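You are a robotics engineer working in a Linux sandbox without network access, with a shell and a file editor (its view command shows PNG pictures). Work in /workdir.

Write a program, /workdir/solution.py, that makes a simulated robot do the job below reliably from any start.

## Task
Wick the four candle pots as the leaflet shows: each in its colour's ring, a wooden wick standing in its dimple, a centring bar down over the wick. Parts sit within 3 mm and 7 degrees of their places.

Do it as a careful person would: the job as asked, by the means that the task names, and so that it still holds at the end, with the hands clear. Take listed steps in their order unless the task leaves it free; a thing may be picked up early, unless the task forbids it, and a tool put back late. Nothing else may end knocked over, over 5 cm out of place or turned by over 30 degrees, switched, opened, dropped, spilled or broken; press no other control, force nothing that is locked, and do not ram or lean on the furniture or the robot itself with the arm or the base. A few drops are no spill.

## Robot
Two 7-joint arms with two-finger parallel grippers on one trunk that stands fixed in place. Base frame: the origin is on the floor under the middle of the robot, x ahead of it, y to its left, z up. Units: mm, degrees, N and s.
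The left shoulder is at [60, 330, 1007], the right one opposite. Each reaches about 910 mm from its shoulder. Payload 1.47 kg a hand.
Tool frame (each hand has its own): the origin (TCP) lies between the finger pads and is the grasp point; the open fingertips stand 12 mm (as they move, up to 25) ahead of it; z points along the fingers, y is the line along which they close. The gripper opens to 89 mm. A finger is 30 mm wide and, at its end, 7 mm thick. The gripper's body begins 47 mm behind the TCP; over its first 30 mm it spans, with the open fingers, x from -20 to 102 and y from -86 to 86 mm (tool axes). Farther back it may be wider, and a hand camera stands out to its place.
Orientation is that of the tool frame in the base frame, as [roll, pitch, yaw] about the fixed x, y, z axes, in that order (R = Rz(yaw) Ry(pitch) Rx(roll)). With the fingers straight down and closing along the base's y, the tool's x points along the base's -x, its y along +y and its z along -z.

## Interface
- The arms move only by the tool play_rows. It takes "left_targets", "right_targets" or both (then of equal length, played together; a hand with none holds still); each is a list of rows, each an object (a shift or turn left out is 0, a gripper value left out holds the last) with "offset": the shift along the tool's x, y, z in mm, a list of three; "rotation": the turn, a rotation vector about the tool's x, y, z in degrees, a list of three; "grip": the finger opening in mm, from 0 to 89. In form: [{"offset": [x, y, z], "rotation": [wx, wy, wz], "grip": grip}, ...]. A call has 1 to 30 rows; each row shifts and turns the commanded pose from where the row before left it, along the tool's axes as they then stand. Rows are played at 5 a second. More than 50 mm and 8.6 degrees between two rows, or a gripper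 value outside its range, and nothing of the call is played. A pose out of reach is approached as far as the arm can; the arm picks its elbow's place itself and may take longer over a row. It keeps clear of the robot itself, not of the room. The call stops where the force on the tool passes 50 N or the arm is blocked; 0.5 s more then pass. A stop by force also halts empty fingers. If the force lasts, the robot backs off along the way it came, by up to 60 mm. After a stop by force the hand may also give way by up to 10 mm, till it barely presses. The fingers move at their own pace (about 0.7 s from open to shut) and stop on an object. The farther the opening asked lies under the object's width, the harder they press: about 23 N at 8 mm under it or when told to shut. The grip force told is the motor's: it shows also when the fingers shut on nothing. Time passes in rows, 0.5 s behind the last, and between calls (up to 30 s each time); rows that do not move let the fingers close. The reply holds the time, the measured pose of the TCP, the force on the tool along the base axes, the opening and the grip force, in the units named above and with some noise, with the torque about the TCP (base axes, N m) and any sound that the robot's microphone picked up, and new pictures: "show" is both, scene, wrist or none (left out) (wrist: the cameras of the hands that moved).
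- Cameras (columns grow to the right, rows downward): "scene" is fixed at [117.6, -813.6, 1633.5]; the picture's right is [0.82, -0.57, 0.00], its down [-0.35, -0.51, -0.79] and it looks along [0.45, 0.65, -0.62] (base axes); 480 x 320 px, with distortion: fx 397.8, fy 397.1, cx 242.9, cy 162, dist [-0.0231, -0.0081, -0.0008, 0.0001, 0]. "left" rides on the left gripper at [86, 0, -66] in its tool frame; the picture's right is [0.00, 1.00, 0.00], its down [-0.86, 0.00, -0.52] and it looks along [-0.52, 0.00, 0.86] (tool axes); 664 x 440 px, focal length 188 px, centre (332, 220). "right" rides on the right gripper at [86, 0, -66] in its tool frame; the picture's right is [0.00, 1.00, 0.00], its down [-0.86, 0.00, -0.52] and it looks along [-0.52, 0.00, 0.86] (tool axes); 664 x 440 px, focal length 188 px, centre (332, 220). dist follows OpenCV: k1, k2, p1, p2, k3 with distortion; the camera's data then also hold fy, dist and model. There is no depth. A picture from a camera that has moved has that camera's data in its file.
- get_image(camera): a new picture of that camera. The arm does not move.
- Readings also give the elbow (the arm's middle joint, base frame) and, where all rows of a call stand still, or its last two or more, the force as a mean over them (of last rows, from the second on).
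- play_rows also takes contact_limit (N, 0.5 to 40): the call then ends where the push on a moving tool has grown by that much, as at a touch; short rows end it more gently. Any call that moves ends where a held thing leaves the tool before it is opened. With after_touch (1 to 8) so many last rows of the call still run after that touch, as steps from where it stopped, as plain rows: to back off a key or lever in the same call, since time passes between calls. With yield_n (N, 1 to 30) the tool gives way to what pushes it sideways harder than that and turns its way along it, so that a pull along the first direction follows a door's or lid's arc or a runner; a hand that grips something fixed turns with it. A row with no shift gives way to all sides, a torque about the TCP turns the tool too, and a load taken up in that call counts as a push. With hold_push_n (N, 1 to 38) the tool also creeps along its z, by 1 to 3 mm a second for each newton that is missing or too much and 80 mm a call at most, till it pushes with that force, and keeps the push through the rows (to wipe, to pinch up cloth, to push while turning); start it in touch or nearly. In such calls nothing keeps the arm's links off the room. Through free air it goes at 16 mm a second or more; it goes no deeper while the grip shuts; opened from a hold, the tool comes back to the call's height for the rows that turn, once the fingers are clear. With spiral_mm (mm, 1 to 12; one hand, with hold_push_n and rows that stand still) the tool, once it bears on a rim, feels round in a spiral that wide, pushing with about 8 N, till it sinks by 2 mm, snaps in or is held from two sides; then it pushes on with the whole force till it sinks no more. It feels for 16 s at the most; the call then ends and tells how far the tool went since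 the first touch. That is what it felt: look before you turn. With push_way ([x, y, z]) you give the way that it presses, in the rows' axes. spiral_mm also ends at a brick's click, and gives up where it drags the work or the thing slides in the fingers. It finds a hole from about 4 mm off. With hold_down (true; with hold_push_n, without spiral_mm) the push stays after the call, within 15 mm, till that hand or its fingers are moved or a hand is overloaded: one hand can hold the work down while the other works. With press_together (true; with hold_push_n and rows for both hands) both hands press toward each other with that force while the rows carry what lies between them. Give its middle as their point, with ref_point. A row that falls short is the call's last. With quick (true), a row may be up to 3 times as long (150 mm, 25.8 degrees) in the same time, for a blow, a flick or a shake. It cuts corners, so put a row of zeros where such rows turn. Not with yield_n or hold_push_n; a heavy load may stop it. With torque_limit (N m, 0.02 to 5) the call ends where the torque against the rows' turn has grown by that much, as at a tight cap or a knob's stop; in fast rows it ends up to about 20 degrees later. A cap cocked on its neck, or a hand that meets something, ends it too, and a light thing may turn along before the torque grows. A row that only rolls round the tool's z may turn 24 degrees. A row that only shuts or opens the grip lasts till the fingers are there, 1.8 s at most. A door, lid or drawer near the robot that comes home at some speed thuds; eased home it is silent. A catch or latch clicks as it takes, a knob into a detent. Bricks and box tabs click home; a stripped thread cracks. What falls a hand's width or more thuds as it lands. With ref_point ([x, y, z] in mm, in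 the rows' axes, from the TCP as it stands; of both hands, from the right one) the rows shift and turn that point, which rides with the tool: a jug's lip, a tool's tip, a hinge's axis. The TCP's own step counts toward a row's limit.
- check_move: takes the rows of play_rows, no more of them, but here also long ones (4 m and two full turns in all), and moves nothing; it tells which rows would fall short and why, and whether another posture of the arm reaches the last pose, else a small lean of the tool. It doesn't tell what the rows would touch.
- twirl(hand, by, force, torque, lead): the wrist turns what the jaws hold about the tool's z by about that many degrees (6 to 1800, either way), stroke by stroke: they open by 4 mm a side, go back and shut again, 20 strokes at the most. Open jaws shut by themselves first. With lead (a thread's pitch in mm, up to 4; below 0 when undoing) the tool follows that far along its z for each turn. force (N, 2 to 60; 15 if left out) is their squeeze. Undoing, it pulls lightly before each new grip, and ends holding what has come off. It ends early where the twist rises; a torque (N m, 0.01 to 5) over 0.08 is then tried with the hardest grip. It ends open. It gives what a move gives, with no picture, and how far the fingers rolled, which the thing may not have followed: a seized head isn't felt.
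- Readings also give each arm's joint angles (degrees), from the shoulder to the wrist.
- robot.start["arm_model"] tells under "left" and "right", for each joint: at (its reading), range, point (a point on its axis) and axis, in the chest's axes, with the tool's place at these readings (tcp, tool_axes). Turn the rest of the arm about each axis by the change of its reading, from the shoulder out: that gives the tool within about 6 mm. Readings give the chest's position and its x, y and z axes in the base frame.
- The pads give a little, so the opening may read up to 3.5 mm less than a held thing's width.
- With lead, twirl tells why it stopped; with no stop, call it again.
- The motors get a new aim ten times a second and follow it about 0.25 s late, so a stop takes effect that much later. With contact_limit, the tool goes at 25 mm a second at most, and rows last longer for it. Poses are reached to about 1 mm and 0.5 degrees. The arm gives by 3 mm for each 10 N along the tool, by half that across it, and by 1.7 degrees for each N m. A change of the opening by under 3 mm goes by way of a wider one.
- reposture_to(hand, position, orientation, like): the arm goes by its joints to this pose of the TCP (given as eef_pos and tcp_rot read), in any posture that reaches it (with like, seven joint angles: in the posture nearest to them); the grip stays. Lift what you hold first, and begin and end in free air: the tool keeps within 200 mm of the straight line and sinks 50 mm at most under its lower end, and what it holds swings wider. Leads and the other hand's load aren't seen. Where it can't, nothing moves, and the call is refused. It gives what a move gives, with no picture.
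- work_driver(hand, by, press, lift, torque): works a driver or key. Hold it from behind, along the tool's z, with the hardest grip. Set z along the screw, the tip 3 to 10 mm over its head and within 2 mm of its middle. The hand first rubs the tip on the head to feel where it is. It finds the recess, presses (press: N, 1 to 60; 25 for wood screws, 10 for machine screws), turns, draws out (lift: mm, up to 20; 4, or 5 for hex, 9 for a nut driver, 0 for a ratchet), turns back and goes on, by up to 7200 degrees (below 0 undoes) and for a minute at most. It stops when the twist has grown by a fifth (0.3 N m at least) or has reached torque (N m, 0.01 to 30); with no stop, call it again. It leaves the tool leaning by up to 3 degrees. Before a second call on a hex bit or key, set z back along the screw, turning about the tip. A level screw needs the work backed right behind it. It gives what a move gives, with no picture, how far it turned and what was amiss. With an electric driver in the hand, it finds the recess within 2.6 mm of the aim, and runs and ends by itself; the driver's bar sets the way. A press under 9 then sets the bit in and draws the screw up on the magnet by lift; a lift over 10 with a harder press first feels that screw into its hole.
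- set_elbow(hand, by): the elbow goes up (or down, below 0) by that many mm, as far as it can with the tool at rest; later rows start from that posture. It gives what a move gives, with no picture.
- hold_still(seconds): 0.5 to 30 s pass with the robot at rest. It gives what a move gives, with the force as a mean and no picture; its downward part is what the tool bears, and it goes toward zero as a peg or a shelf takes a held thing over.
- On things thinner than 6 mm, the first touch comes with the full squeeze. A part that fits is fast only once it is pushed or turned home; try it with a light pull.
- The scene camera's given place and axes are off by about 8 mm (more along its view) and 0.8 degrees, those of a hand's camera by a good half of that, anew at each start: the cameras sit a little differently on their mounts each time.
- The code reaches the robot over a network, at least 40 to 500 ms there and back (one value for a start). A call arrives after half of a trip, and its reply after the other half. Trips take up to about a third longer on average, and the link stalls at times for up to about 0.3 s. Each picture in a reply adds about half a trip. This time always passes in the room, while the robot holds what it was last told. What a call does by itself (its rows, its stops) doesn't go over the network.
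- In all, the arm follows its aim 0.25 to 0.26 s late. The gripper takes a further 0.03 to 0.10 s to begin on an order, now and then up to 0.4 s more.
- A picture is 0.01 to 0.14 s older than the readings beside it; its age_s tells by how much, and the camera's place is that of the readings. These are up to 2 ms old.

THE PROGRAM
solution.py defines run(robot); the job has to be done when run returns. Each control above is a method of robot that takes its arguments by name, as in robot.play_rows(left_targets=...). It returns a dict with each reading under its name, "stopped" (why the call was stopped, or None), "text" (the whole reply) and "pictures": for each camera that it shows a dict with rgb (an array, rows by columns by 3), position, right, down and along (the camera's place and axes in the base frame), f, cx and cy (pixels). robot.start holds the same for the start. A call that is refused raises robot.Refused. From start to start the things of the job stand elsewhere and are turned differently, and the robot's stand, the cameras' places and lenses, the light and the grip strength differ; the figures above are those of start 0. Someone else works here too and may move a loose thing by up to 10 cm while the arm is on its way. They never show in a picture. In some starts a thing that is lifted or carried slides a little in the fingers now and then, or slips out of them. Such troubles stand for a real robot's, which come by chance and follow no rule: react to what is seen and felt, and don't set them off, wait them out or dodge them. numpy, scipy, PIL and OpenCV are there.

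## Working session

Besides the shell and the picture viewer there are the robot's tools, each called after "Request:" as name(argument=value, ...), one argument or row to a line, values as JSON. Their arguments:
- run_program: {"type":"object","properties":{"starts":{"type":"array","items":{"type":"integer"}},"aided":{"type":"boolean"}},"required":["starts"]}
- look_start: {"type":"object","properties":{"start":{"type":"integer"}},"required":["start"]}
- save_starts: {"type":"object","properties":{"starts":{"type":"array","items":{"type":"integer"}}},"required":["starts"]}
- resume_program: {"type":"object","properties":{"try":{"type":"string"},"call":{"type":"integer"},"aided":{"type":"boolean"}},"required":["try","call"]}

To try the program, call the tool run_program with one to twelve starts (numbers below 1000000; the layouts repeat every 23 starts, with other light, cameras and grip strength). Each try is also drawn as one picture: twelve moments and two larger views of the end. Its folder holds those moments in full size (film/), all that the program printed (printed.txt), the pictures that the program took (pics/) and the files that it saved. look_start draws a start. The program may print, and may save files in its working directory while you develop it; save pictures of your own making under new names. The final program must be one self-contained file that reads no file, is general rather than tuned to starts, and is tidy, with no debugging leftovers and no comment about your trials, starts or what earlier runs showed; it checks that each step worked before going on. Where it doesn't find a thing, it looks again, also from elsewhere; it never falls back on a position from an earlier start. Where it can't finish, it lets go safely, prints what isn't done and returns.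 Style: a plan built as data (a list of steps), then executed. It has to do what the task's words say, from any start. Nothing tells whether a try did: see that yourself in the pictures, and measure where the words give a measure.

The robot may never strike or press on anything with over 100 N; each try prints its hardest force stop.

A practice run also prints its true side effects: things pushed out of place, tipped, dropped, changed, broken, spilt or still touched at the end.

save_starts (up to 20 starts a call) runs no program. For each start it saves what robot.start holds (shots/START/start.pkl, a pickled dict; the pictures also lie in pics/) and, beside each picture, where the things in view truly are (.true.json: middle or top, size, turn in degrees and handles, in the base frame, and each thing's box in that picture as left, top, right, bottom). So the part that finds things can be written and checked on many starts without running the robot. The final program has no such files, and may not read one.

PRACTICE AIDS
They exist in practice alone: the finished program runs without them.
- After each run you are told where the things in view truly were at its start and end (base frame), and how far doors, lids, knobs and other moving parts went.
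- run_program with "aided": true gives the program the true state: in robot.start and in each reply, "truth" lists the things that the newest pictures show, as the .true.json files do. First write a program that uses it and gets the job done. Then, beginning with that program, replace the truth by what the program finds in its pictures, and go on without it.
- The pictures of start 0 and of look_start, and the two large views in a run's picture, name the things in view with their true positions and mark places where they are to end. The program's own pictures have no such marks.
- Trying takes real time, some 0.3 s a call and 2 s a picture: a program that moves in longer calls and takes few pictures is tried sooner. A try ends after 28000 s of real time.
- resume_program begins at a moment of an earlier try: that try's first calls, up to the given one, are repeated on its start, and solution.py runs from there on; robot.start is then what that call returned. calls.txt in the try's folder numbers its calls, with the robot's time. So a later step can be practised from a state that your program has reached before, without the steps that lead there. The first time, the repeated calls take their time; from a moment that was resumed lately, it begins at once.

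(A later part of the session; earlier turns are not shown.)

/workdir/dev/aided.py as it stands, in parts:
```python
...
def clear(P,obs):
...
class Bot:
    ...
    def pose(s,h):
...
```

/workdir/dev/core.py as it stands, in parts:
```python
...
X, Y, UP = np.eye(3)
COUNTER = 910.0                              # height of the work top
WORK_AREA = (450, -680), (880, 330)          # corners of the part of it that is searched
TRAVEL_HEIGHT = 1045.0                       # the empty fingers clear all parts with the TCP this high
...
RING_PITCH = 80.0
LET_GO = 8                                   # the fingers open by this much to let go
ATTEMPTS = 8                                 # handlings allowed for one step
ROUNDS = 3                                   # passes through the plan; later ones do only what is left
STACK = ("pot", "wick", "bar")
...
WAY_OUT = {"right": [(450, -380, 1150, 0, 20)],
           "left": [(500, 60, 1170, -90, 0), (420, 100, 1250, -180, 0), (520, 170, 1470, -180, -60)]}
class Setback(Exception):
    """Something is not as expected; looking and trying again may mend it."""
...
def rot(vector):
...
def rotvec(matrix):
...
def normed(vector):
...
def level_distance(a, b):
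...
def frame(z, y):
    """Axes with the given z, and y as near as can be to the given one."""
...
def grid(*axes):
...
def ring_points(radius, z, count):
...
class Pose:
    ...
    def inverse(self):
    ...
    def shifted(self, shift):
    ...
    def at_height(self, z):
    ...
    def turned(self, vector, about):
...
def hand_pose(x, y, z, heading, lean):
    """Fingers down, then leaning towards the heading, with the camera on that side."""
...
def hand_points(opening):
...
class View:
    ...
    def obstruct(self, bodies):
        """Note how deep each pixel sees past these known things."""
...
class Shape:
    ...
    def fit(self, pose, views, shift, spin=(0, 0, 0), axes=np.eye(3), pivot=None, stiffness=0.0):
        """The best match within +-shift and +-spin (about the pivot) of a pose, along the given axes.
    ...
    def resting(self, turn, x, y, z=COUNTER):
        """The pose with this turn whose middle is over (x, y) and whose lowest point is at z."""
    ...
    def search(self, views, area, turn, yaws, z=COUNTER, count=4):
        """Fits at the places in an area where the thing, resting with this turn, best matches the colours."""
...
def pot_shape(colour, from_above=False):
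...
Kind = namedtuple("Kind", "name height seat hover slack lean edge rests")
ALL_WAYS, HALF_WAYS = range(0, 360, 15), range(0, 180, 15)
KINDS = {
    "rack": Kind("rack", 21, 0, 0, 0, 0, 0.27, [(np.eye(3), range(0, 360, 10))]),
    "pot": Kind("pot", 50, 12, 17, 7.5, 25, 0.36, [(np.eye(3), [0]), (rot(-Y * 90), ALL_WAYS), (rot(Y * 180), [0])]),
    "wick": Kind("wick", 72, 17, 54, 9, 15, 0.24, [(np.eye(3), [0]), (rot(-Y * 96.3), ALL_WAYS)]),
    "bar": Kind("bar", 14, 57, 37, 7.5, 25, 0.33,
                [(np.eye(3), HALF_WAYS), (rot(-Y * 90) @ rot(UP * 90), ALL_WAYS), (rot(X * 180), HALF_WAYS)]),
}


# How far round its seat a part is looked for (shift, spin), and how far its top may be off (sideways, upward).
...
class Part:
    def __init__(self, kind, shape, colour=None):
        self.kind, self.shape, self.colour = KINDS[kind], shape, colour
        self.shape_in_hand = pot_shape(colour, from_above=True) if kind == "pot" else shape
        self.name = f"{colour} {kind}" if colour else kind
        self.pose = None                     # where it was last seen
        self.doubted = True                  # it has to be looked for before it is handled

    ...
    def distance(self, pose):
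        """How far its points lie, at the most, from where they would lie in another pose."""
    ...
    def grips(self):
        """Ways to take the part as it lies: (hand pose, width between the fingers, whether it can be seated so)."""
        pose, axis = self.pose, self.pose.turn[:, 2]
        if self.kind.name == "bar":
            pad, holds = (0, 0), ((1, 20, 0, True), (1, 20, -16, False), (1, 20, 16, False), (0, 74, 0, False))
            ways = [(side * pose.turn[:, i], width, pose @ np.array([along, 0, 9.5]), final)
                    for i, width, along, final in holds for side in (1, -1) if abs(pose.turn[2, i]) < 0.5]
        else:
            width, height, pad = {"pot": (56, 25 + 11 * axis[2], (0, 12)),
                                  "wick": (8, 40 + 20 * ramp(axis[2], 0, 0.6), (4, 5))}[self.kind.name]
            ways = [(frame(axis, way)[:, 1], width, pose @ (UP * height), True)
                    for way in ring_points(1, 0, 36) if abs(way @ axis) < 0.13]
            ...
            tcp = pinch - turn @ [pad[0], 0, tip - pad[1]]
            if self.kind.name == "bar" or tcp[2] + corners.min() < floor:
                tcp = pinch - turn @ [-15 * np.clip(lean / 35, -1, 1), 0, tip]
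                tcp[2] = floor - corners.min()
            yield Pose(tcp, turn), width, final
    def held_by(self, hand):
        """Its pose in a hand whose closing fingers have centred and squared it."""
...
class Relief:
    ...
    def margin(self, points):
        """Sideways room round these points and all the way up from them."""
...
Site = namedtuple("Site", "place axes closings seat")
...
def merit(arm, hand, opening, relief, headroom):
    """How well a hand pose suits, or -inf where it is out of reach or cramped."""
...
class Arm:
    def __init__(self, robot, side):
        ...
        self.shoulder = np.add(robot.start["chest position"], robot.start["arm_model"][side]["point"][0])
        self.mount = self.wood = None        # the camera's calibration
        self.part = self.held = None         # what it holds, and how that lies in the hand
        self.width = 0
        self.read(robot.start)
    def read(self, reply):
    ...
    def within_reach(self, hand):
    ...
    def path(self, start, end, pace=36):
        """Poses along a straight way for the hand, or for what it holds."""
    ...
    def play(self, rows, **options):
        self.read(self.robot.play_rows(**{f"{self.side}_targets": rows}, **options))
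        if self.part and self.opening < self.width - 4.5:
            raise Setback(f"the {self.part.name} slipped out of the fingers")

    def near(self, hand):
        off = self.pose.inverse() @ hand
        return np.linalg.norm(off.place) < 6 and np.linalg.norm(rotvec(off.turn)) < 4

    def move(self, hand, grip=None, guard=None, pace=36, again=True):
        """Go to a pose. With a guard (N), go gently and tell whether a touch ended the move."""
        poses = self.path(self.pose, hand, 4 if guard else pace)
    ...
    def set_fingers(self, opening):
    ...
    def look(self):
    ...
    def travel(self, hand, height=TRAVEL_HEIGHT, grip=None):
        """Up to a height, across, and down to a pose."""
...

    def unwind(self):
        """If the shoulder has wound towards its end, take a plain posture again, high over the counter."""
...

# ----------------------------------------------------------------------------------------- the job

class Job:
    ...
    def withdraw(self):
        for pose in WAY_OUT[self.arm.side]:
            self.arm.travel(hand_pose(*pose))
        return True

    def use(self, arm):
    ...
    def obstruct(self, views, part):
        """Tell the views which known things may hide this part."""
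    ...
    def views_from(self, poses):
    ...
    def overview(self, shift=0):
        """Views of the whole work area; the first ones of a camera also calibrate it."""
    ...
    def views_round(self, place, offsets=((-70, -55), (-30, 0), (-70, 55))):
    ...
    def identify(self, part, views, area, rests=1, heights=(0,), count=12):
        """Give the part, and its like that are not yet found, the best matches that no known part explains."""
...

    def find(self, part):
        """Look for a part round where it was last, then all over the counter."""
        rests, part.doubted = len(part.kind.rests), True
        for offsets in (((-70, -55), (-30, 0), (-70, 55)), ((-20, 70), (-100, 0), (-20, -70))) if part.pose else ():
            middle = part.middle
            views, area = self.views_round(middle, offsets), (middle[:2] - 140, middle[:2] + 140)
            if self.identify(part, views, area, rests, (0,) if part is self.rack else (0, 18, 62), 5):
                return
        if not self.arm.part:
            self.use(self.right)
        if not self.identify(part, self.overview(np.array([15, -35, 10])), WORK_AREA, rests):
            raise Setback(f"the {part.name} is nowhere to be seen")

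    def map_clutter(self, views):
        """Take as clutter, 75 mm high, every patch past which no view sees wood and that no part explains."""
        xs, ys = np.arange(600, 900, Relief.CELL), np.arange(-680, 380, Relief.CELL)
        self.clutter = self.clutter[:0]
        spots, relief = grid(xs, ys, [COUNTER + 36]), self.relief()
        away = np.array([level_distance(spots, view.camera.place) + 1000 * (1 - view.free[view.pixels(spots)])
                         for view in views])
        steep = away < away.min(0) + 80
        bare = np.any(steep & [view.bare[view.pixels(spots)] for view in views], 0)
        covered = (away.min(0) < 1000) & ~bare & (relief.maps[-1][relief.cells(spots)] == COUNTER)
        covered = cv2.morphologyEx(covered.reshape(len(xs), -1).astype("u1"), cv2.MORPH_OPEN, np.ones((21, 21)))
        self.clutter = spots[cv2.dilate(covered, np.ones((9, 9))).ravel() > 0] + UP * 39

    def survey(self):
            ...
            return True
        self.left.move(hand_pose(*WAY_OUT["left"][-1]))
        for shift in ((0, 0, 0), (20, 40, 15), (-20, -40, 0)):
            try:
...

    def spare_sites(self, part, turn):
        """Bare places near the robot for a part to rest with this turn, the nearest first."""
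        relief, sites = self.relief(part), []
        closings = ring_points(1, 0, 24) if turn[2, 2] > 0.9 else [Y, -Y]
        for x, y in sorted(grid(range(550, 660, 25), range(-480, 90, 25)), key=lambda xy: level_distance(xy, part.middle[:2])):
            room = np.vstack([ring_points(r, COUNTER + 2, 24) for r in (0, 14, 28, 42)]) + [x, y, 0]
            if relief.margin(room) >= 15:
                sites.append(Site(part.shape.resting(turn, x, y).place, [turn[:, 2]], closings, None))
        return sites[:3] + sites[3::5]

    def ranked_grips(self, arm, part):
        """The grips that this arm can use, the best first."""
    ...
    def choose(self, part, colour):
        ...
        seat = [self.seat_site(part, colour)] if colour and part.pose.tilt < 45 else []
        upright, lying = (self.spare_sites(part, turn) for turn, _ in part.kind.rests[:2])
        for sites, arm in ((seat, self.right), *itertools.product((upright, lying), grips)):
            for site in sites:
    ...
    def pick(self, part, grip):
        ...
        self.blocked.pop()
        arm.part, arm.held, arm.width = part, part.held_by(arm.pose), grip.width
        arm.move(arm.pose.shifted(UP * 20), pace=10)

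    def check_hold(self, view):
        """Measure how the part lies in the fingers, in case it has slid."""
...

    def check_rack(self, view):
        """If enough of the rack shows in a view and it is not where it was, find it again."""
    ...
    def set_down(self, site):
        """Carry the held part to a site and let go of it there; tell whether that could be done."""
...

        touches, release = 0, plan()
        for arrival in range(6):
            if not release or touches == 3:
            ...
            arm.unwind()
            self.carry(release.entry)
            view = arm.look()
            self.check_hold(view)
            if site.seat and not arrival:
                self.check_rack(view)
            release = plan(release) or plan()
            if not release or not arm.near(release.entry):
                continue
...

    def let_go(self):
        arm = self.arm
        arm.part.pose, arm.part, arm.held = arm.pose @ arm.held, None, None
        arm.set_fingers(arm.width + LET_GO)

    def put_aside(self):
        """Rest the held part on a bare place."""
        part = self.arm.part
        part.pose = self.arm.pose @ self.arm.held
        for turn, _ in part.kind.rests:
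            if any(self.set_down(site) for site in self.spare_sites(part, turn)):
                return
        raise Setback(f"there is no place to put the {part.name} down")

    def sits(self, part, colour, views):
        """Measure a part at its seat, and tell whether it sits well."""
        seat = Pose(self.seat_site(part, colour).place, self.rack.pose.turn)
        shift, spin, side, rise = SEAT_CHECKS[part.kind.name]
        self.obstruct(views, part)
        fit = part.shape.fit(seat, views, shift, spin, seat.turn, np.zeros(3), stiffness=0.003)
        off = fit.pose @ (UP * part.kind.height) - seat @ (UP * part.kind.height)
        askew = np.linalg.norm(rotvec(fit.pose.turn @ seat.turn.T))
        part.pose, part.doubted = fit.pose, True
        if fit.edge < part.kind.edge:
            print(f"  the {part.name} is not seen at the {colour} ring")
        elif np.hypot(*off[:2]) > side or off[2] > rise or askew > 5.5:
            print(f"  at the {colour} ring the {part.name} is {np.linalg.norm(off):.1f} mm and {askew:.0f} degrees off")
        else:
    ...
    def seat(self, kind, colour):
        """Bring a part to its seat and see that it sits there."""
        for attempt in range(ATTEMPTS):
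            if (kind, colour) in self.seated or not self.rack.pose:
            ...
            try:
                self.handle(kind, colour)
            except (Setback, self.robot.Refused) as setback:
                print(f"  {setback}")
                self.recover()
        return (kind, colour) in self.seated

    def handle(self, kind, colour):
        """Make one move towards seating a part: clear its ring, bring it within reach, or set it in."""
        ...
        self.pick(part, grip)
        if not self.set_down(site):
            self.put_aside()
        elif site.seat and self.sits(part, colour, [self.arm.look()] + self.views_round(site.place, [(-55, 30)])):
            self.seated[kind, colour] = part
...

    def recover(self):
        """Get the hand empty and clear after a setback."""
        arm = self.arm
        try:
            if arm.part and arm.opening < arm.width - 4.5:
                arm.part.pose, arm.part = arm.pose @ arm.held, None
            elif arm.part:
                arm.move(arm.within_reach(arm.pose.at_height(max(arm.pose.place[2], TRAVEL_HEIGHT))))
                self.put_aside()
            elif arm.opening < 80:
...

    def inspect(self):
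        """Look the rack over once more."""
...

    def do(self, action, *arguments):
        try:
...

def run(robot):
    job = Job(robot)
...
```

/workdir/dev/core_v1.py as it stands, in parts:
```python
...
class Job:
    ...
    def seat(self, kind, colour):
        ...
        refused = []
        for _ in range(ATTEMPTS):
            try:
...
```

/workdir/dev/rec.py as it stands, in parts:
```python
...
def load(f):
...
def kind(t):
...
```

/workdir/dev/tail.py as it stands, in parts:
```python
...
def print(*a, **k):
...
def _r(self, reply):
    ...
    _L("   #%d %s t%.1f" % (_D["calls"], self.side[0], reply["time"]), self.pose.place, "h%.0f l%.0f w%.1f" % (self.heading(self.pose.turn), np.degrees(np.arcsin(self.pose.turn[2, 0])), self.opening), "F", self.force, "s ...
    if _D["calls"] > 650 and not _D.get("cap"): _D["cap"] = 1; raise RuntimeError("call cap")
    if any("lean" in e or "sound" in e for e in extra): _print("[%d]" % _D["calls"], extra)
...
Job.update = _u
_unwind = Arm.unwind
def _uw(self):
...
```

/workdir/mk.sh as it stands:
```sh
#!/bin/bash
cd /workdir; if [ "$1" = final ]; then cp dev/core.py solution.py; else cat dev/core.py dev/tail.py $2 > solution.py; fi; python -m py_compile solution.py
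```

```bash
cd /workdir; python - <<'E'
import re,glob,numpy as np,pickle
for run in sorted(glob.glob('runs/009_start*')+glob.glob('runs/01[01]_start*')):
    log=open(run+'/log.txt').read()
    chooses=[];c=0
    for l in log.split('\n'):
        m=re.match(r'\s+#(\d+)',l)
        if m: c=int(m[1])
        m=re.search(r'choose (.*?) \[([^\]]*)\]',l)
        if m: chooses.append((c,m[1],np.array(m[2].split(),float)))
    seen=[]; ev=[]
    for f in sorted(glob.glob(run+'/v*.pkl')):
        d=pickle.load(open(f,'rb'))
        if d['call']>400 or not d['truth']: break
        for t in d['truth']:
            if 'centre' not in t or not any(k in t['name'] for k in('pot','wooden wick','bar','rack')): continue
            p=np.array(t['centre'])
            if d['call']<=19: seen.append((t['name'],p)); continue
            if p[2]>947.5 and 'pot' not in t['name'] or ('pot' in t['name'] and p[2]>936): continue
            if not any(n==t['name'] and np.linalg.norm(p-q)<15 for n,q in seen):
                seen.append((t['name'],p))
                last=[x for x in chooses if x[0]<=d['call']][-1]
                ev.append(f"{t['name']} at {p[:2]} call {d['call']} (target {last[1]} {last[2][:2].round()} since {last[0]})")
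    if ev: print(run[5:], ' | '.join(ev)[:330])
E
grep -n -B14 -A3 "met something" runs/011_start16/log.txt | sed -e 's/ J \[.*//' | cut -c1-170
```

```text
009_start12 pink candle pot at [ 642. -371.] call 22 (target pink pot [ 698. -395.] since 19) | centring bar at [548.  -6.] call 294 (target bar [778.  72.] since 279)
009_start15 centring bar at [600. -54.] call 297 (target bar [677.  81.] since 251)
009_start16 centring bar at [600.  -5.] call 293 (target bar [761.  89.] since 244) | centring bar at [601.  -5.] call 310 (target bar [761.  89.] since 244)
009_start17 centring bar at [623.  -5.] call 358 (target bar [738.  73.] since 309)
009_start4 blue candle pot at [ 576. -355.] call 151 (target blue pot [ 561. -414.] since 93)
009_start7 centring bar at [649.  71.] call 349 (target bar [634. 194.] since 292) | centring bar at [650.  71.] call 359 (target bar [634. 194.] since 292)
010_start12 centring bar at [650.  70.] call 314 (target bar [654. 197.] since 299) | centring bar at [650.  69.] call 342 (target bar [654. 197.] since 299)
010_start15 green candle pot at [ 676. -583.] call 76 (target green pot [ 716. -500.] since 73)
010_start3 centring bar at [544. -52.] call 258 (target bar [547.  48.] since 255)
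010_start4 centring bar at [549. -79.] call 253 (target bar [769.  62.] since 241) | centring bar at [550. -81.] call 264 (target bar [769.  62.] since 241)
011_start1 centring bar at [556. 100.] call 325 (target bar [553. 180.] since 316)
011_start16 pink candle pot at [ 695. -364.] call 23 (target pink pot [ 744. -393.] since 19) | centring bar at [601.  -5.] call 262 (target bar [762.  89.] since 247) | centring bar at [599.  -5.] call 274 (target bar [762.  89.] since 247)
011_start6 yellow candle pot at [ 526. -566.] call 44 (target yellow pot [ 560. -514.] since 41)
309-   #230 r t338.7 [ 657.6 -274.1 1059.3] h10 l15 w15.4 F [ 0.3 -0.2  0.1] st536   
310-   #231 r t340.4 [ 606.1 -256.7 1046.1] h15 l30 w88.7 F [-0.6  0.4  0.4] st422   
311-   #232 r t341.3 [ 606.2 -256.7 1046.4] h15 l30 w88.7 F [-0.2  0.1  0. ] st422   
312-     fit sits wick 2 [ 665.7 -273.2  927. ] d [-1.3 -0.7  0. ] [ 0.5 -0.1  0. ] e0.38 c0.29
313-seat wick blue: done
314-  choose bar [761.2  89.3 910. ] tilt 0 right h-5 l55 w20 m-2.3 -> [715.7 -38.3 967. ] pink
315-   #233 r t345.7 [ 740.1   88.  1046.6] h-5 l55 w31.8 F [ 0.  -0.6  0.3] st603   
316-   #234 r t346.8 [737.5  91.7 983.3] h-5 l55 w31.8 F [1.2 0.2 0.3] st591   
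317-   #235 r t348.6 [737.8  92.9 983.9] h-5 l55 w31.8 F [ 0.  -0.1  0.1] st592   
318-     fit measure bar 1 [761.9  89.5 910. ] d [0.7 0.2 0. ] [ 0.   0.  -0.2] e0.60 c0.98
319-   #236 r t349.6 [749.9  89.6 970.3] h-5 l55 w31.8 F [ 0.6 -1.4  0. ] st598   
320-   #237 r t350.4 [750.8  90.8 972.1] h-5 l55 w31.8 F [-0.5  0.3 -1.1] st600   
321-   #238 r t351.1 [749.4  90.7 970.9] h-5 l55 w31.8 F [-0.3  0.3 -0.3] st599   
322-   #239 r t353.1 [749.1  91.6 950.8] h-5 l55 w31.8 F [-1.6 -2.1 -1.7] st597 stopped in row 7 (right hand): touch; the commanded pose now lies on t  
323:  the hand met something on the way to the bar
324-   #240 r t354.2 [749.8  90.6 951.3] h-5 l55 w39.0 F [-1.2 -2.  -0.7] st596   
325-   #241 r t355.6 [ 748.5   90.6 1044.2] h-5 l55 w39.6 F [0.  0.7 0.3] st610   
326-   #242 r t357.1 [ 709.8   20.4 1045.4] h15 l30 w88.3 F [-0.4 -0.2 -0.4] st592   
```

```bash
cd /workdir; cat > dev/h8.py <<'E'
import sys; sys.path.insert(0,'/workdir/dev')
from rec import *
sh=pot_shape('blue')
for grp in ([220,222,224],[235,237,239],[227],[242],[220,222,224,227]):
    V=[load(f'/workdir/runs/011_start5/v{n:04d}.pkl')[1] for n in grp]
    out=[]
    for yaw in (15,105,195,285):
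        st=sh.resting(rot(UP*yaw)@rot(-Y*90),0,0); st=st.shifted((np.array([590,-265,0])-st@(UP*25))*[1,1,0])
        f=sh.fit(st,V,(10,10,0),(0,0,25)); out.append("%.2f"%f.edge)
    print(grp,out,[ (v.camera.place-[590,-265,938]).round() for v in V])
E
OMP_NUM_THREADS=1 python dev/h8.py
```

```text
[220, 222, 224] ['0.70', '0.42', '0.68', '0.42'] [array([ 21., -50., 201.]), array([ 45.,  12., 199.]), array([ -6.,  54., 201.])]
[235, 237, 239] ['0.74', '0.37', '0.72', '0.37'] [array([-11., -67., 201.]), array([ 13.,  -3., 203.]), array([-41.,  40., 201.])]
[227] ['0.66', '0.46', '0.68', '0.42'] [array([  1.,  -9., 155.])]
[242] ['0.62', '0.47', '0.65', '0.44'] [array([ -9.,  -3., 153.])]
[220, 222, 224, 227] ['0.69', '0.44', '0.69', '0.41'] [array([ 21., -50., 201.]), array([ 45.,  12., 199.]), array([ -6.,  54., 201.]), array([  1.,  -9., 155.])]
```

```bash
cd /workdir; cp dev/core.py dev/core_v2.py; python - <<'E'
s=open('dev/core.py').read()
def R(a,b,n=1):
    global s
    assert s.count(a)==n,(s.count(a),a)
    s=s.replace(a,b)
R('''LET_GO = 8                                   # the fingers open by this much to let go
''','''LET_GO = 8                                   # the fingers open by this much to let go
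CLEARANCE = 22                               # a carried part passes this far over others, in case it slides
''')
R('''ALL_WAYS, HALF_WAYS = range(0, 360, 15), range(0, 180, 15)
KINDS = {
    "rack": Kind("rack", 21, 0, 0, 0, 0, 0.27, [(np.eye(3), range(0, 360, 10))]),
    "pot": Kind("pot", 50, 12, 17, 7.5, 25, 0.36, [(np.eye(3), [0]), (rot(-Y * 90), ALL_WAYS), (rot(Y * 180), [0])]),
    "wick": Kind("wick", 72, 17, 54, 9, 15, 0.24, [(np.eye(3), [0]), (rot(-Y * 96.3), ALL_WAYS)]),
    "bar": Kind("bar", 14, 57, 37, 7.5, 25, 0.33,
                [(np.eye(3), HALF_WAYS), (rot(-Y * 90) @ rot(UP * 90), ALL_WAYS), (rot(X * 180), HALF_WAYS)]),
}

''','''UPRIGHT, UPSIDE_DOWN, HALF_TURN = np.eye(3), rot(X * 180), np.arange(0, 180, 15)
KINDS = {
    "rack": Kind("rack", 21, 0, 0, 0, 0, 0.27, [(UPRIGHT, range(0, 360, 10))]),
    "pot": Kind("pot", 50, 12, 17, 7.5, 25, 0.36,
                [(UPRIGHT, [0]), (rot(-Y * 90), HALF_TURN[:6]), (rot(-Y * 90), HALF_TURN[6:]), (UPSIDE_DOWN, [0])]),
    "wick": Kind("wick", 72, 17, 54, 9, 15, 0.24,
                 [(UPRIGHT, [0]), (rot(-Y * 96.3), HALF_TURN), (rot(-Y * 96.3), HALF_TURN + 180)]),
    "bar": Kind("bar", 14, 57, 37, 7.5, 25, 0.33,
                [(UPRIGHT, HALF_TURN), (rot(-Y * 90) @ rot(UP * 90), HALF_TURN), (UPSIDE_DOWN, HALF_TURN)]),
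}
''')
R('''        self.shape_in_hand = pot_shape(colour, from_above=True) if kind == "pot" else shape
''','''        self.shape_from_above = pot_shape(colour, from_above=True) if kind == "pot" else shape
''')
R('''            if self.kind.name == "bar" or tcp[2] + corners.min() < floor:
''','''            if self.kind.name == "bar" and pose.tilt > 45:       # between the fingertips' corners, to be turned over
                tcp = pinch - turn[:, 2] * tip
                tcp -= turn[:, 2] * (floor - 0.5 - tcp[2] - corners.min()) / -turn[2, 2]
            elif self.kind.name == "bar" or tcp[2] + corners.min() < floor:
''')
R('''        self.part = self.held = None         # what it holds, and how that lies in the hand
''','''        self.part = None                     # what it holds
        self.taken = self.held = None        # how that lay in the hand when it was taken, and how it lies now
''')
R('''        if self.part and self.opening < self.width - 4.5:
            raise Setback(f"the {self.part.name} slipped out of the fingers")
''','''        if self.part and self.opening < self.width - 4.5:
            raise Setback(f"the {self.part_with().name} slipped out of the fingers")

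    def part_with(self):
        """Note that the held part stays behind here."""
        part, self.part = self.part, None
        part.pose = self.pose @ self.held
        return part
''')
a=s.index('    def unwind(self):'); b=s.index('# ----------------------------------------------------------------------------------------- the job')
s=s[:a]+'''    def rise(self):
        self.move(self.within_reach(self.pose.at_height(max(self.pose.place[2], TRAVEL_HEIGHT))))

    def straighten(self):
        """Go by the joints into a plain posture, high over the counter's edge."""
        orientation = Rotation.from_matrix(self.clear.turn).as_euler("xyz", degrees=True)
        self.read(self.robot.reposture_to(hand=self.side, position=self.clear.place.tolist(),
                                          orientation=orientation.tolist(), like=[10, 0, 0, 90, 0, 80, 10]))

    def unwind(self):
        """Straighten the arm if one of its rolling joints has wound towards its end."""
        rolls = np.abs(self.reply[f"{self.side}_joint angles"][::2])
        if rolls.max() > 168:
            self.straighten()
        elif rolls[0] > 100:
            self.travel(self.clear, 1130)
            self.straighten()


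'''+s[b:]
R('''        self.mount = self.wood = None        # the camera's calibration
''','''        self.clear = hand_pose(480, -260 * self.sign, 1220, 0, 10)
        self.mount = self.wood = None        # the camera's calibration
''')
R('''    def near(self, hand):
        off = self.pose.inverse() @ hand
        return np.linalg.norm(off.place) < 6 and np.linalg.norm(rotvec(off.turn)) < 4
''','''    def near(self, hand, distance=6):
        off = self.pose.inverse() @ hand
        return np.linalg.norm(off.place) < distance and np.linalg.norm(rotvec(off.turn)) < 4
''')
a=s.index('    def find(self, part):'); b=s.index('    def map_clutter')
s=s[:a]+'''    def find(self, part):
        """Look for a part round where it was last, then all over the counter."""
        rests, part.doubted = len(part.kind.rests), True
        for offsets in (((-70, -55), (-30, 0), (-70, 55)), ((-20, 70), (-100, 0), (-20, -70))) if part.pose else ():
            middle = part.middle
            views, area = self.views_round(middle, offsets), (middle[:2] - 140, middle[:2] + 140)
            if self.identify(part, views, area, rests, (0,) if part is self.rack else (0, 18, 62), 5):
                break
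        else:
            if not self.arm.part:
                self.use(self.right)
            if not self.identify(part, self.overview(np.array([15, -35, 10])), WORK_AREA, rests):
                raise Setback(f"the {part.name} is nowhere to be seen")
        if 45 < part.pose.tilt < 135:
            self.tell_ends(part)

    def tell_ends(self, part):
        """Look along a lying part, since from above it looks much the same either way round."""
        centre, axis = part.pose @ (UP * part.kind.height / 2), part.pose.turn[:, 2]
        views = self.views_from([hand_pose(*(centre + way * axis - 20 * X), 15 * self.arm.sign, 30) for way in (140, -140)])
        self.obstruct(views, part)
        fits = [part.shape.fit(part.pose.turned(UP * yaw, centre), views, (8, 8, 0), (0, 0, 10)) for yaw in (0, 180)]
        part.pose = max(fits, key=lambda fit: fit.score).pose

'''+s[b:]
R('''        self.left.move(hand_pose(*WAY_OUT["left"][-1]))
        for shift in''','''        self.attempt(self.left.move, hand_pose(*WAY_OUT["left"][-1]))
        self.attempt(self.right.straighten)
        for shift in''')
a=s.index('    def spare_sites'); b=s.index('    def ranked_grips')
s=s[:a]+'''    def spare_sites(self, part, turn):
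        """Bare places near the robot for a part to rest with this turn, the nearest first."""
        relief, sites, axis = self.relief(part), [], turn[:, 2]
        closings = ring_points(1, 0, 24) if abs(axis[2]) > 0.9 else [normed(np.cross(axis, way)) for way in (UP, -UP)]
        for x, y in sorted(grid(range(550, 660, 25), range(-480, 90, 25)), key=lambda xy: level_distance(xy, part.middle[:2])):
            room = np.vstack([ring_points(r, COUNTER + 2, 24) for r in (0, 14, 28, 42)]) + [x, y, 0]
            if relief.margin(room) >= 15:
                sites.append(Site(part.shape.resting(turn, x, y).place, [axis], closings, None))
        return sites[:3] + sites[3::5]

'''+s[b:]
R('''        upright, lying = (self.spare_sites(part, turn) for turn, _ in part.kind.rests[:2])
''','''        upright = self.spare_sites(part, UPRIGHT)
        lying = [site for yaw in (0, 90, -90) for site in self.spare_sites(part, rot(UP * yaw) @ part.kind.rests[1][0])]
''')
R('''        arm.part, arm.held, arm.width = part, part.held_by(arm.pose), grip.width
        arm.move(arm.pose.shifted(UP * 20), pace=10)
''','''        arm.part, arm.width = part, grip.width
        arm.taken = arm.held = part.held_by(arm.pose)
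        arm.move(arm.pose.shifted(UP * 20), pace=10)
        if not self.check_hold(arm.look(), 6):
            self.put_back()
            raise Setback(f"the {part.name} slid in the fingers as it was lifted")
''')
a=s.index('    def check_hold'); b=s.index('    def check_rack')
s=s[:a]+'''    def check_hold(self, view, limit):
        """Measure how the part lies in the fingers; tell whether it is seen there and has slid less than a limit."""
        arm, part = self.arm, self.arm.part
        shape = part.shape_from_above if arm.held.turn[0, 2] > 0.1 else part.shape
        pad, axes = arm.held.inverse() @ (UP * 18), frame(UP, arm.pose.turn[:, 1])
        fit = shape.fit(arm.pose @ arm.held, [view], (14, 0.5, 14), (0, 25, 0), axes, pad,
                        stiffness=(0.006, 0.01, 0.002, 0, 0.0035, 0))
        arm.held, part.pose = arm.pose.inverse() @ fit.pose, fit.pose
        return fit.edge > part.kind.edge - 0.06 and part.distance(arm.pose @ arm.taken) < limit

    def carry(self, hand):
        """Take the held part to a hand pose, high enough to pass over what is on the way."""
        arm = self.arm
        relief, start = self.relief(arm.part), arm.pose.at_height(hand.place[2])
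        points = np.vstack([hand_points(arm.width), arm.held @ arm.part.shape.body[::23]])
        lift = max(relief.lift(pose @ points) for pose in arm.path(start, hand, 12))
        arm.travel(hand, max(hand.place[2] + max(lift + CLEARANCE, 0), min(arm.pose.place[2], hand.place[2] + 60)))

'''+s[b:]
R('''        touches, release = 0, plan()
''','''        def station():
            return arm.within_reach(release.entry.shifted(UP * 14))

        touches, release = 0, plan()
''')
R('''            self.carry(release.entry)
            view = arm.look()
            self.check_hold(view)
''','''            self.carry(station())
            view = arm.look()
            if not self.check_hold(view, 12):
                raise Setback(f"the {part.name} slid in the fingers on its way")
''')
R('''not arm.near(release.entry):''','''not arm.near(station(), 12):''')
a=s.index('    def let_go'); b=s.index('    def sits')
s=s[:a]+'''    def let_go(self):
        self.arm.part_with()
        self.arm.set_fingers(self.arm.width + LET_GO)

    def put_back(self):
        """Lower what the hand holds, straight down until it bears, and let go of it."""
        arm = self.arm
        if arm.part:
            room = (arm.pose @ hand_points(arm.width))[:, 2].min() - COUNTER
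            arm.move(arm.pose.shifted(UP * (2 - room)), guard=3)
            self.let_go()

    def move_aside(self):
        """Bring what the hand holds over a bare place."""
        arm, part = self.arm, self.arm.part
        if part:
            part.pose = arm.pose @ arm.held
            relief = self.relief(part)
            hands = [arm.pose.turned(UP * twist, part.middle).shifted(site.place - part.pose.place + UP * 10)
                     for site in self.spare_sites(part, part.pose.turn) for twist in range(-120, 121, 30)]
            if hands:
                best = max(hands, key=lambda hand: merit(arm, hand, arm.width + LET_GO, relief, 40)
                           - 0.01 * level_distance(hand.place, arm.pose.place))
                arm.move(arm.within_reach(arm.pose.shifted(UP * CLEARANCE)))
                self.carry(best.shifted(UP * 30))

'''+s[b:]
R('''            try:
                self.handle(kind, colour)
            except (Setback, self.robot.Refused) as setback:
                print(f"  {setback}")
                self.recover()
        return''','''            if self.arm.part or not self.attempt(self.handle, kind, colour):
                self.recover()
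        return''')
R('''        for attempt in range(ATTEMPTS):''','''        for _ in range(ATTEMPTS):''')
R('''        if not self.set_down(site):
            self.put_aside()
''','''        if not self.set_down(site):
            self.recover()
''')
a=s.index('    def recover'); b=s.index('    def inspect')
s=s[:a]+'''    def recover(self):
        """Get the hand empty and clear after a setback."""
        arm = self.arm
        if not arm.part and arm.opening < 80:
            self.attempt(arm.set_fingers, arm.opening + LET_GO)
        for step in (self.move_aside, self.put_back, arm.rise, arm.unwind):
            self.attempt(step)

'''+s[b:]
a=s.index('    def do(self'); b=s.index('def run(robot)')
s=s[:a]+'''    def attempt(self, action, *arguments):
        """Tell whether an action ran through, and was not found wanting."""
        try:
            return action(*arguments) is not False
        except (Setback, self.robot.Refused) as setback:
            print(f"  {setback}")
            return False

    def do(self, action, *arguments):
        done = self.attempt(getattr(self, action), *arguments)
        if not done:
            self.recover()
        print(f"{' '.join([action, *arguments])}: {'done' if done else 'not done'}")
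        return done


'''+s[b:]
R('''            self.arm.travel(hand_pose(*pose))
        return True
''','''            self.arm.travel(hand_pose(*pose))
''')
open('dev/core.py','w').write(s)

t=open('dev/tail.py').read()
a=t.index('_unwind = Arm.unwind')
t=t[:a]+'''_straighten = Arm.straighten
def _uw(self):
    j = self.reply[self.side + "_joint angles"]
    _straighten(self)
    if _D["calls"] > 3: print("unwound", j, self.reply[self.side + "_joint angles"][:3])
Arm.straighten = _uw
_ch = Job.check_hold
def _chh(self, view, limit):
    a = self.arm.held; ok = _ch(self, view, limit); b = self.arm.held; m = self.arm.part.shape.middle
    d, r = np.linalg.norm(a @ m - b @ m), np.linalg.norm(rotvec(a.turn.T @ b.turn))
    if d > 3 or r > 4: print("slid %s %.0fmm %.0fdeg" % (self.arm.part.name, d, r))
    return ok
Job.check_hold = _chh
'''
t=t.replace('_D["calls"] > 650','_D["calls"] > _D.get("max", 700)')
open('dev/tail.py','w').write(t)
E
cat > dev/drop.py <<'E'

# ======================= drop harness (practice only): opens the fingers for a moment while a part is carried
_D["max"] = 1000; _D["picks"] = 0; _D["since"] = 0; _D["dropped"] = set()
_pick = Job.pick
def _pk2(self, part, grip):
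    if "rng" not in _D:
        _D["rng"] = np.random.default_rng(int(abs(self.robot.start["right_eef_pos"][0] * 10 + self.robot.start["pictures"]["scene"]["position"][0] * 100)))
        _D["kinds"] = {}
    g = _D["rng"]; _D["since"] = 0; _D["plan"] = None; k = part.kind.name
    if id(part) not in _D["dropped"] and _D["kinds"].get(k, 0) < 2 and g.random() < 0.55:
        _D["dropped"].add(id(part)); _D["kinds"][k] = _D["kinds"].get(k, 0) + 1
        _D["plan"] = (g.choice(["lift", "carry", "carry", "carry", "carry"]), g.random())
    _pick(self, part, grip)
Job.pick = _pk2
_play = Arm.play
def _pl(self, rows, **o):
    plan = _D.get("plan")
    if self.part and plan and not o:
        level = sum(np.linalg.norm((self.pose.turn @ r.get("offset", [0, 0, 0]))[:2]) for r in rows)
        if plan[0] == "lift" or level > 40:
            _D["plan"] = None; k = min(int(plan[1] * 1.15 * len(rows)), len(rows) - 1)
            rows = [dict(r) for r in rows[:k + 1]] + [{"offset": [0, 0, 0]}, {"grip": float(max(self.width - 9, 0))}, {"offset": [0, 0, 0]}]
            rows[k]["grip"] = float(self.width + 5)
            print("DROP", self.part.name, plan[0], "%.2f" % plan[1])
    _play(self, rows, **o)
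Arm.play = _pl
E
grep -n "put_aside\|shape_in_hand\|ALL_WAYS\|HALF_WAYS" dev/core.py dev/mc.py; cat dev/mc.py
```

```text
# Monte-Carlo of the planner: a part displaced (mode move) or fallen (mode fall)
import sys; sys.path.insert(0,'/workdir/dev')
from plan0 import *
from multiprocessing import Pool
cv2.setNumThreads(1)
CLP=np.vstack([np.array([*t['centre'][:2],985])+box_points([(-t['size'][0]/2-3,t['size'][0]/2+3),(-t['size'][1]/2-3,t['size'][1]/2+3),(0,0)],1.4)@rot(UP*t.get('yaw',0)).T for t in CL if t['centre'][0]<950 and 900<t['centre'][2]<1050 and t['size'][0]<300])
def solve(j,part,colour):
    out=''
    for i in range(5):
        try: g,s=j.choose(part,colour)
        except Setback: return out+' NONE',False
        held=part.held_by(g.pose); r=best_release(g.arm,part,held,g.width,s,j.relief_at(s,part))
        if not s.seat or g.merit<3: out+=' %s%s(%.0f/%.0f m%.0f>%.0f/%.0f t%.0f)'%('' if g.arm is j.right else 'L','' if s.seat else 'RELAY%d'%g.width,g.arm.heading(g.pose.turn),lean(g.pose),g.merit,g.arm.heading(r.pose.turn),lean(r.pose),(r.pose@held).tilt)
        part.pose=r.pose@held
        if s.seat: return out,True
    return out+' LOOP',False
def trial(a):
    mode,seed=a; rng=np.random.default_rng(seed); n=seed%23
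    j,T=world(n); j.clutter=CLP; k=rng.integers(*RANGE); res=[]
    for i,(_,kind,colour) in enumerate(PLAN[1:-1]):
        ring=j.rack.pose@ring_place(colour)
        c=[p for p in j.parts if p.kind.name==kind and p.colour in(None,colour) and p not in j.seated.values() and p.pose]
        if not c: return res
        part=min(c,key=lambda p:level_distance(p.middle,ring))
        if mode=='plain' and kind=='bar' or mode!='plain' and i==k:
            rel=j.relief(part); p0=part.pose
            for _ in range(0 if mode=='plain' else 200):
                if mode=='move': part.pose=p0.shifted(unit(rng.uniform(0,360))*rng.uniform(50,100))
                else:
                    at=p0.place+(ring-p0.place)*rng.uniform(0,1)+rng.normal(size=3)*30
                    part.pose=part.shape.resting(rot(UP*rng.uniform(0,360))@part.kind.rests[rng.integers(len(part.kind.rests))][0],*at[:2])
                pts=(part.pose@part.shape.body[::7])*[1,1,0]+UP*912
                if 500<part.middle[0]<840 and rel.margin(pts)>=(7 if mode=='move' else 1.5): break
            desc='%d %s %s tilt%.0f yaw%.0f'%(n,kind,part.middle[:2],part.pose.tilt,np.degrees(np.arctan2(*part.pose.turn[1::-1,2 if part.pose.tilt>45 and kind!='bar' else 0])))
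            res.append((kind,desc,*solve(j,part,colour)))
            if mode!='plain': return res
        part.pose=Pose(j.seat_site(part,colour).place,j.rack.pose.turn); j.seated[kind,colour]=part
    return res
RANGE=eval(sys.argv[3]) if len(sys.argv)>3 else (0,12)
if __name__=='__main__':
    with Pool() as P: R=[x for r in P.map(trial,[(sys.argv[1],s) for s in range(int(sys.argv[2]))],1) for x in r]
    for k in ('pot','wick','bar'):
        L=[r for r in R if r[0]==k]; print(k,len(L),'failed',sum(not r[3] for r in L),'relay',sum('RELAY' in r[2] for r in L),'left',sum(' L' in r[2] for r in L))
    for r in R:
        if not r[3] or (sys.argv[1]=='plain' and r[2]) or (len(sys.argv)>4 and r[2]): print(r[1],r[2])
```

```bash
cd /workdir; export OMP_NUM_THREADS=1; time python dev/mc.py fall 60 8,12 v 2>&1 | cut -c1-210 | head -50
```

```text
pot 0 failed 0 relay 0 left 0
wick 0 failed 0 relay 0 left 0
bar 60 failed 24 relay 45 left 7
0 bar [665.  57.] tilt90 yaw59  RELAY74(-31/55 m-2>135/-35 t0)
1 bar [590. -20.] tilt90 yaw138  RELAY74(48/50 m2>105/-40 t0)
4 bar [543. -34.] tilt90 yaw68  RELAY74(-22/50 m2>105/-40 t0)
5 bar [671. 145.] tilt180 yaw-38  RELAY74(52/55 m1>0/-35 t90) RELAY74(0/50 m2>30/-40 t0)
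6 bar [523.  -5.] tilt90 yaw-151  RELAY74(119/50 m1>105/-40 t0)
7 bar [676. 178.] tilt90 yaw-161  NONE
9 bar [641.  38.] tilt180 yaw-30  RELAY20(-30/55 m3>0/-35 t90) NONE
10 bar [596. 104.] tilt180 yaw49  RELAY20(49/55 m3>0/-35 t90) NONE
11 bar [711.  95.] tilt0 yaw133  RELAY74(43/25 m4>15/25 t0)
12 bar [634.  74.] tilt90 yaw-101  RELAY74(-11/10 m3>-90/10 t90) RELAY74(90/25 m4>0/25 t90) RELAY74(0/50 m2>135/-40 t0)
13 bar [627. 148.] tilt180 yaw-174  RELAY20(6/55 m4>0/-35 t90) NONE
14 bar [753.   9.] tilt0 yaw82  RELAY74(-8/25 m4>15/25 t0)
16 bar [600.  70.] tilt180 yaw-121  RELAY20(59/45 m4>90/-45 t90) NONE
17 bar [549.  -9.] tilt180 yaw139  RELAY20(-41/55 m3>0/-35 t90) NONE
18 bar [555. 156.] tilt180 yaw-162  RELAY20(18/55 m4>0/-35 t90) NONE
19 bar [645.  50.] tilt90 yaw-114  RELAY74(-24/10 m2>-90/10 t90) RELAY74(-90/-40 m-7>15/50 t0)
20 bar [560. 105.] tilt90 yaw-40  LRELAY74(-130/50 m1>30/-40 t0)
21 bar [604.  10.] tilt180 yaw-7  RELAY20(-7/55 m4>90/-35 t90) NONE
22 bar [542.  53.] tilt90 yaw86  RELAY74(-4/50 m2>-45/-40 t0)
0 bar [701.  85.] tilt180 yaw149  RELAY20(-31/55 m3>0/-35 t90) NONE
3 bar [688. 136.] tilt90 yaw-73  RELAY74(17/25 m5>-90/25 t90) RELAY74(90/50 m1>-60/-40 t0)
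4 bar [703.  68.] tilt90 yaw-125  RELAY74(-35/50 m1>-90/50 t90) RELAY74(90/50 m1>105/-40 t0)
5 bar [679.  99.] tilt90 yaw70  RELAY74(-20/55 m1>135/-35 t0)
6 bar [634.  67.] tilt90 yaw-6  LRELAY74(-96/50 m-2>60/-40 t0)
8 bar [581. 107.] tilt180 yaw14  RELAY20(14/55 m4>0/-35 t90) NONE
9 bar [567.  49.] tilt180 yaw-34  RELAY20(-34/55 m3>0/-35 t90) NONE
11 bar [758.   5.] tilt0 yaw-76  LRELAY20(-76/35 m4>-15/35 t0)
12 bar [765.  40.] tilt90 yaw90  RELAY74(0/35 m4>0/35 t90) RELAY74(0/50 m2>105/-40 t0)
13 bar [596.  55.] tilt90 yaw-168  RELAY74(102/25 m4>0/25 t90) RELAY74(0/55 m2>135/-35 t0)
14 bar [729.  -3.] tilt180 yaw94  NONE
15 bar [708.  58.] tilt90 yaw104  NONE
16 bar [725. 101.] tilt90 yaw5  NONE
17 bar [ 621. -100.] tilt180 yaw-28  RELAY20(-28/55 m3>90/-35 t90) NONE
18 bar [665. 121.] tilt180 yaw-150  RELAY20(30/45 m5>90/-45 t90) NONE
19 bar [745.  42.] tilt180 yaw-9  RELAY20(-9/55 m4>90/-35 t90) NONE
20 bar [550.  47.] tilt90 yaw171  RELAY74(81/50 m1>-60/-40 t0)
21 bar [646.  89.] tilt0 yaw-51  RELAY74(39/25 m5>15/25 t0)
22 bar [634. -50.] tilt90 yaw11  LRELAY74(-79/50 m-5>75/-40 t0)
0 bar [553.  87.] tilt180 yaw31  RELAY20(31/55 m4>0/-35 t90) NONE
1 bar [697.  59.] tilt180 yaw-90  RELAY74(0/55 m-4>90/-35 t90) RELAY74(90/50 m1>-60/-40 t0)
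2 bar [679.  47.] tilt90 yaw41  LRELAY74(-49/50 m2>45/-40 t0)
3 bar [747.  68.] tilt90 yaw97  NONE
4 bar [628. 169.] tilt90 yaw85  RELAY74(-5/50 m2>135/-40 t0)
5 bar [603.  37.] tilt180 yaw78  RELAY74(-12/55 m2>0/-35 t90) RELAY74(0/50 m2>-30/-40 t0)
6 bar [556. 159.] tilt90 yaw-94  RELAY74(-4/10 m3>-90/10 t90) RELAY74(90/50 m1>-75/-40 t0)
7 bar [ 792. -136.] tilt180 yaw105  NONE
8 bar [536.   1.] tilt180 yaw-64  RELAY20(-64/55 m3>0/-35 t90) NONE
real	3m3.023s
user	5m50.355s
sys	0m8.693s
```

```bash
cd /workdir; python - <<'E'
s=open('dev/core.py').read()
a='''            pad, holds = (0, 0), ((1, 20, 0, True), (1, 20, -16, False), (1, 20, 16, False), (0, 74, 0, False))
'''
b='''            across = [(1, 20, 0, True), (1, 20, -16, False), (1, 20, 16, False)] if pose.tilt < 45 else []
            pad, holds = (0, 0), across + [(0, 74, 0, False)]
'''
assert a in s; open('dev/core.py','w').write(s.replace(a,b))
E
./mk.sh dbg dev/drop.py
```

```text
(no output)
```

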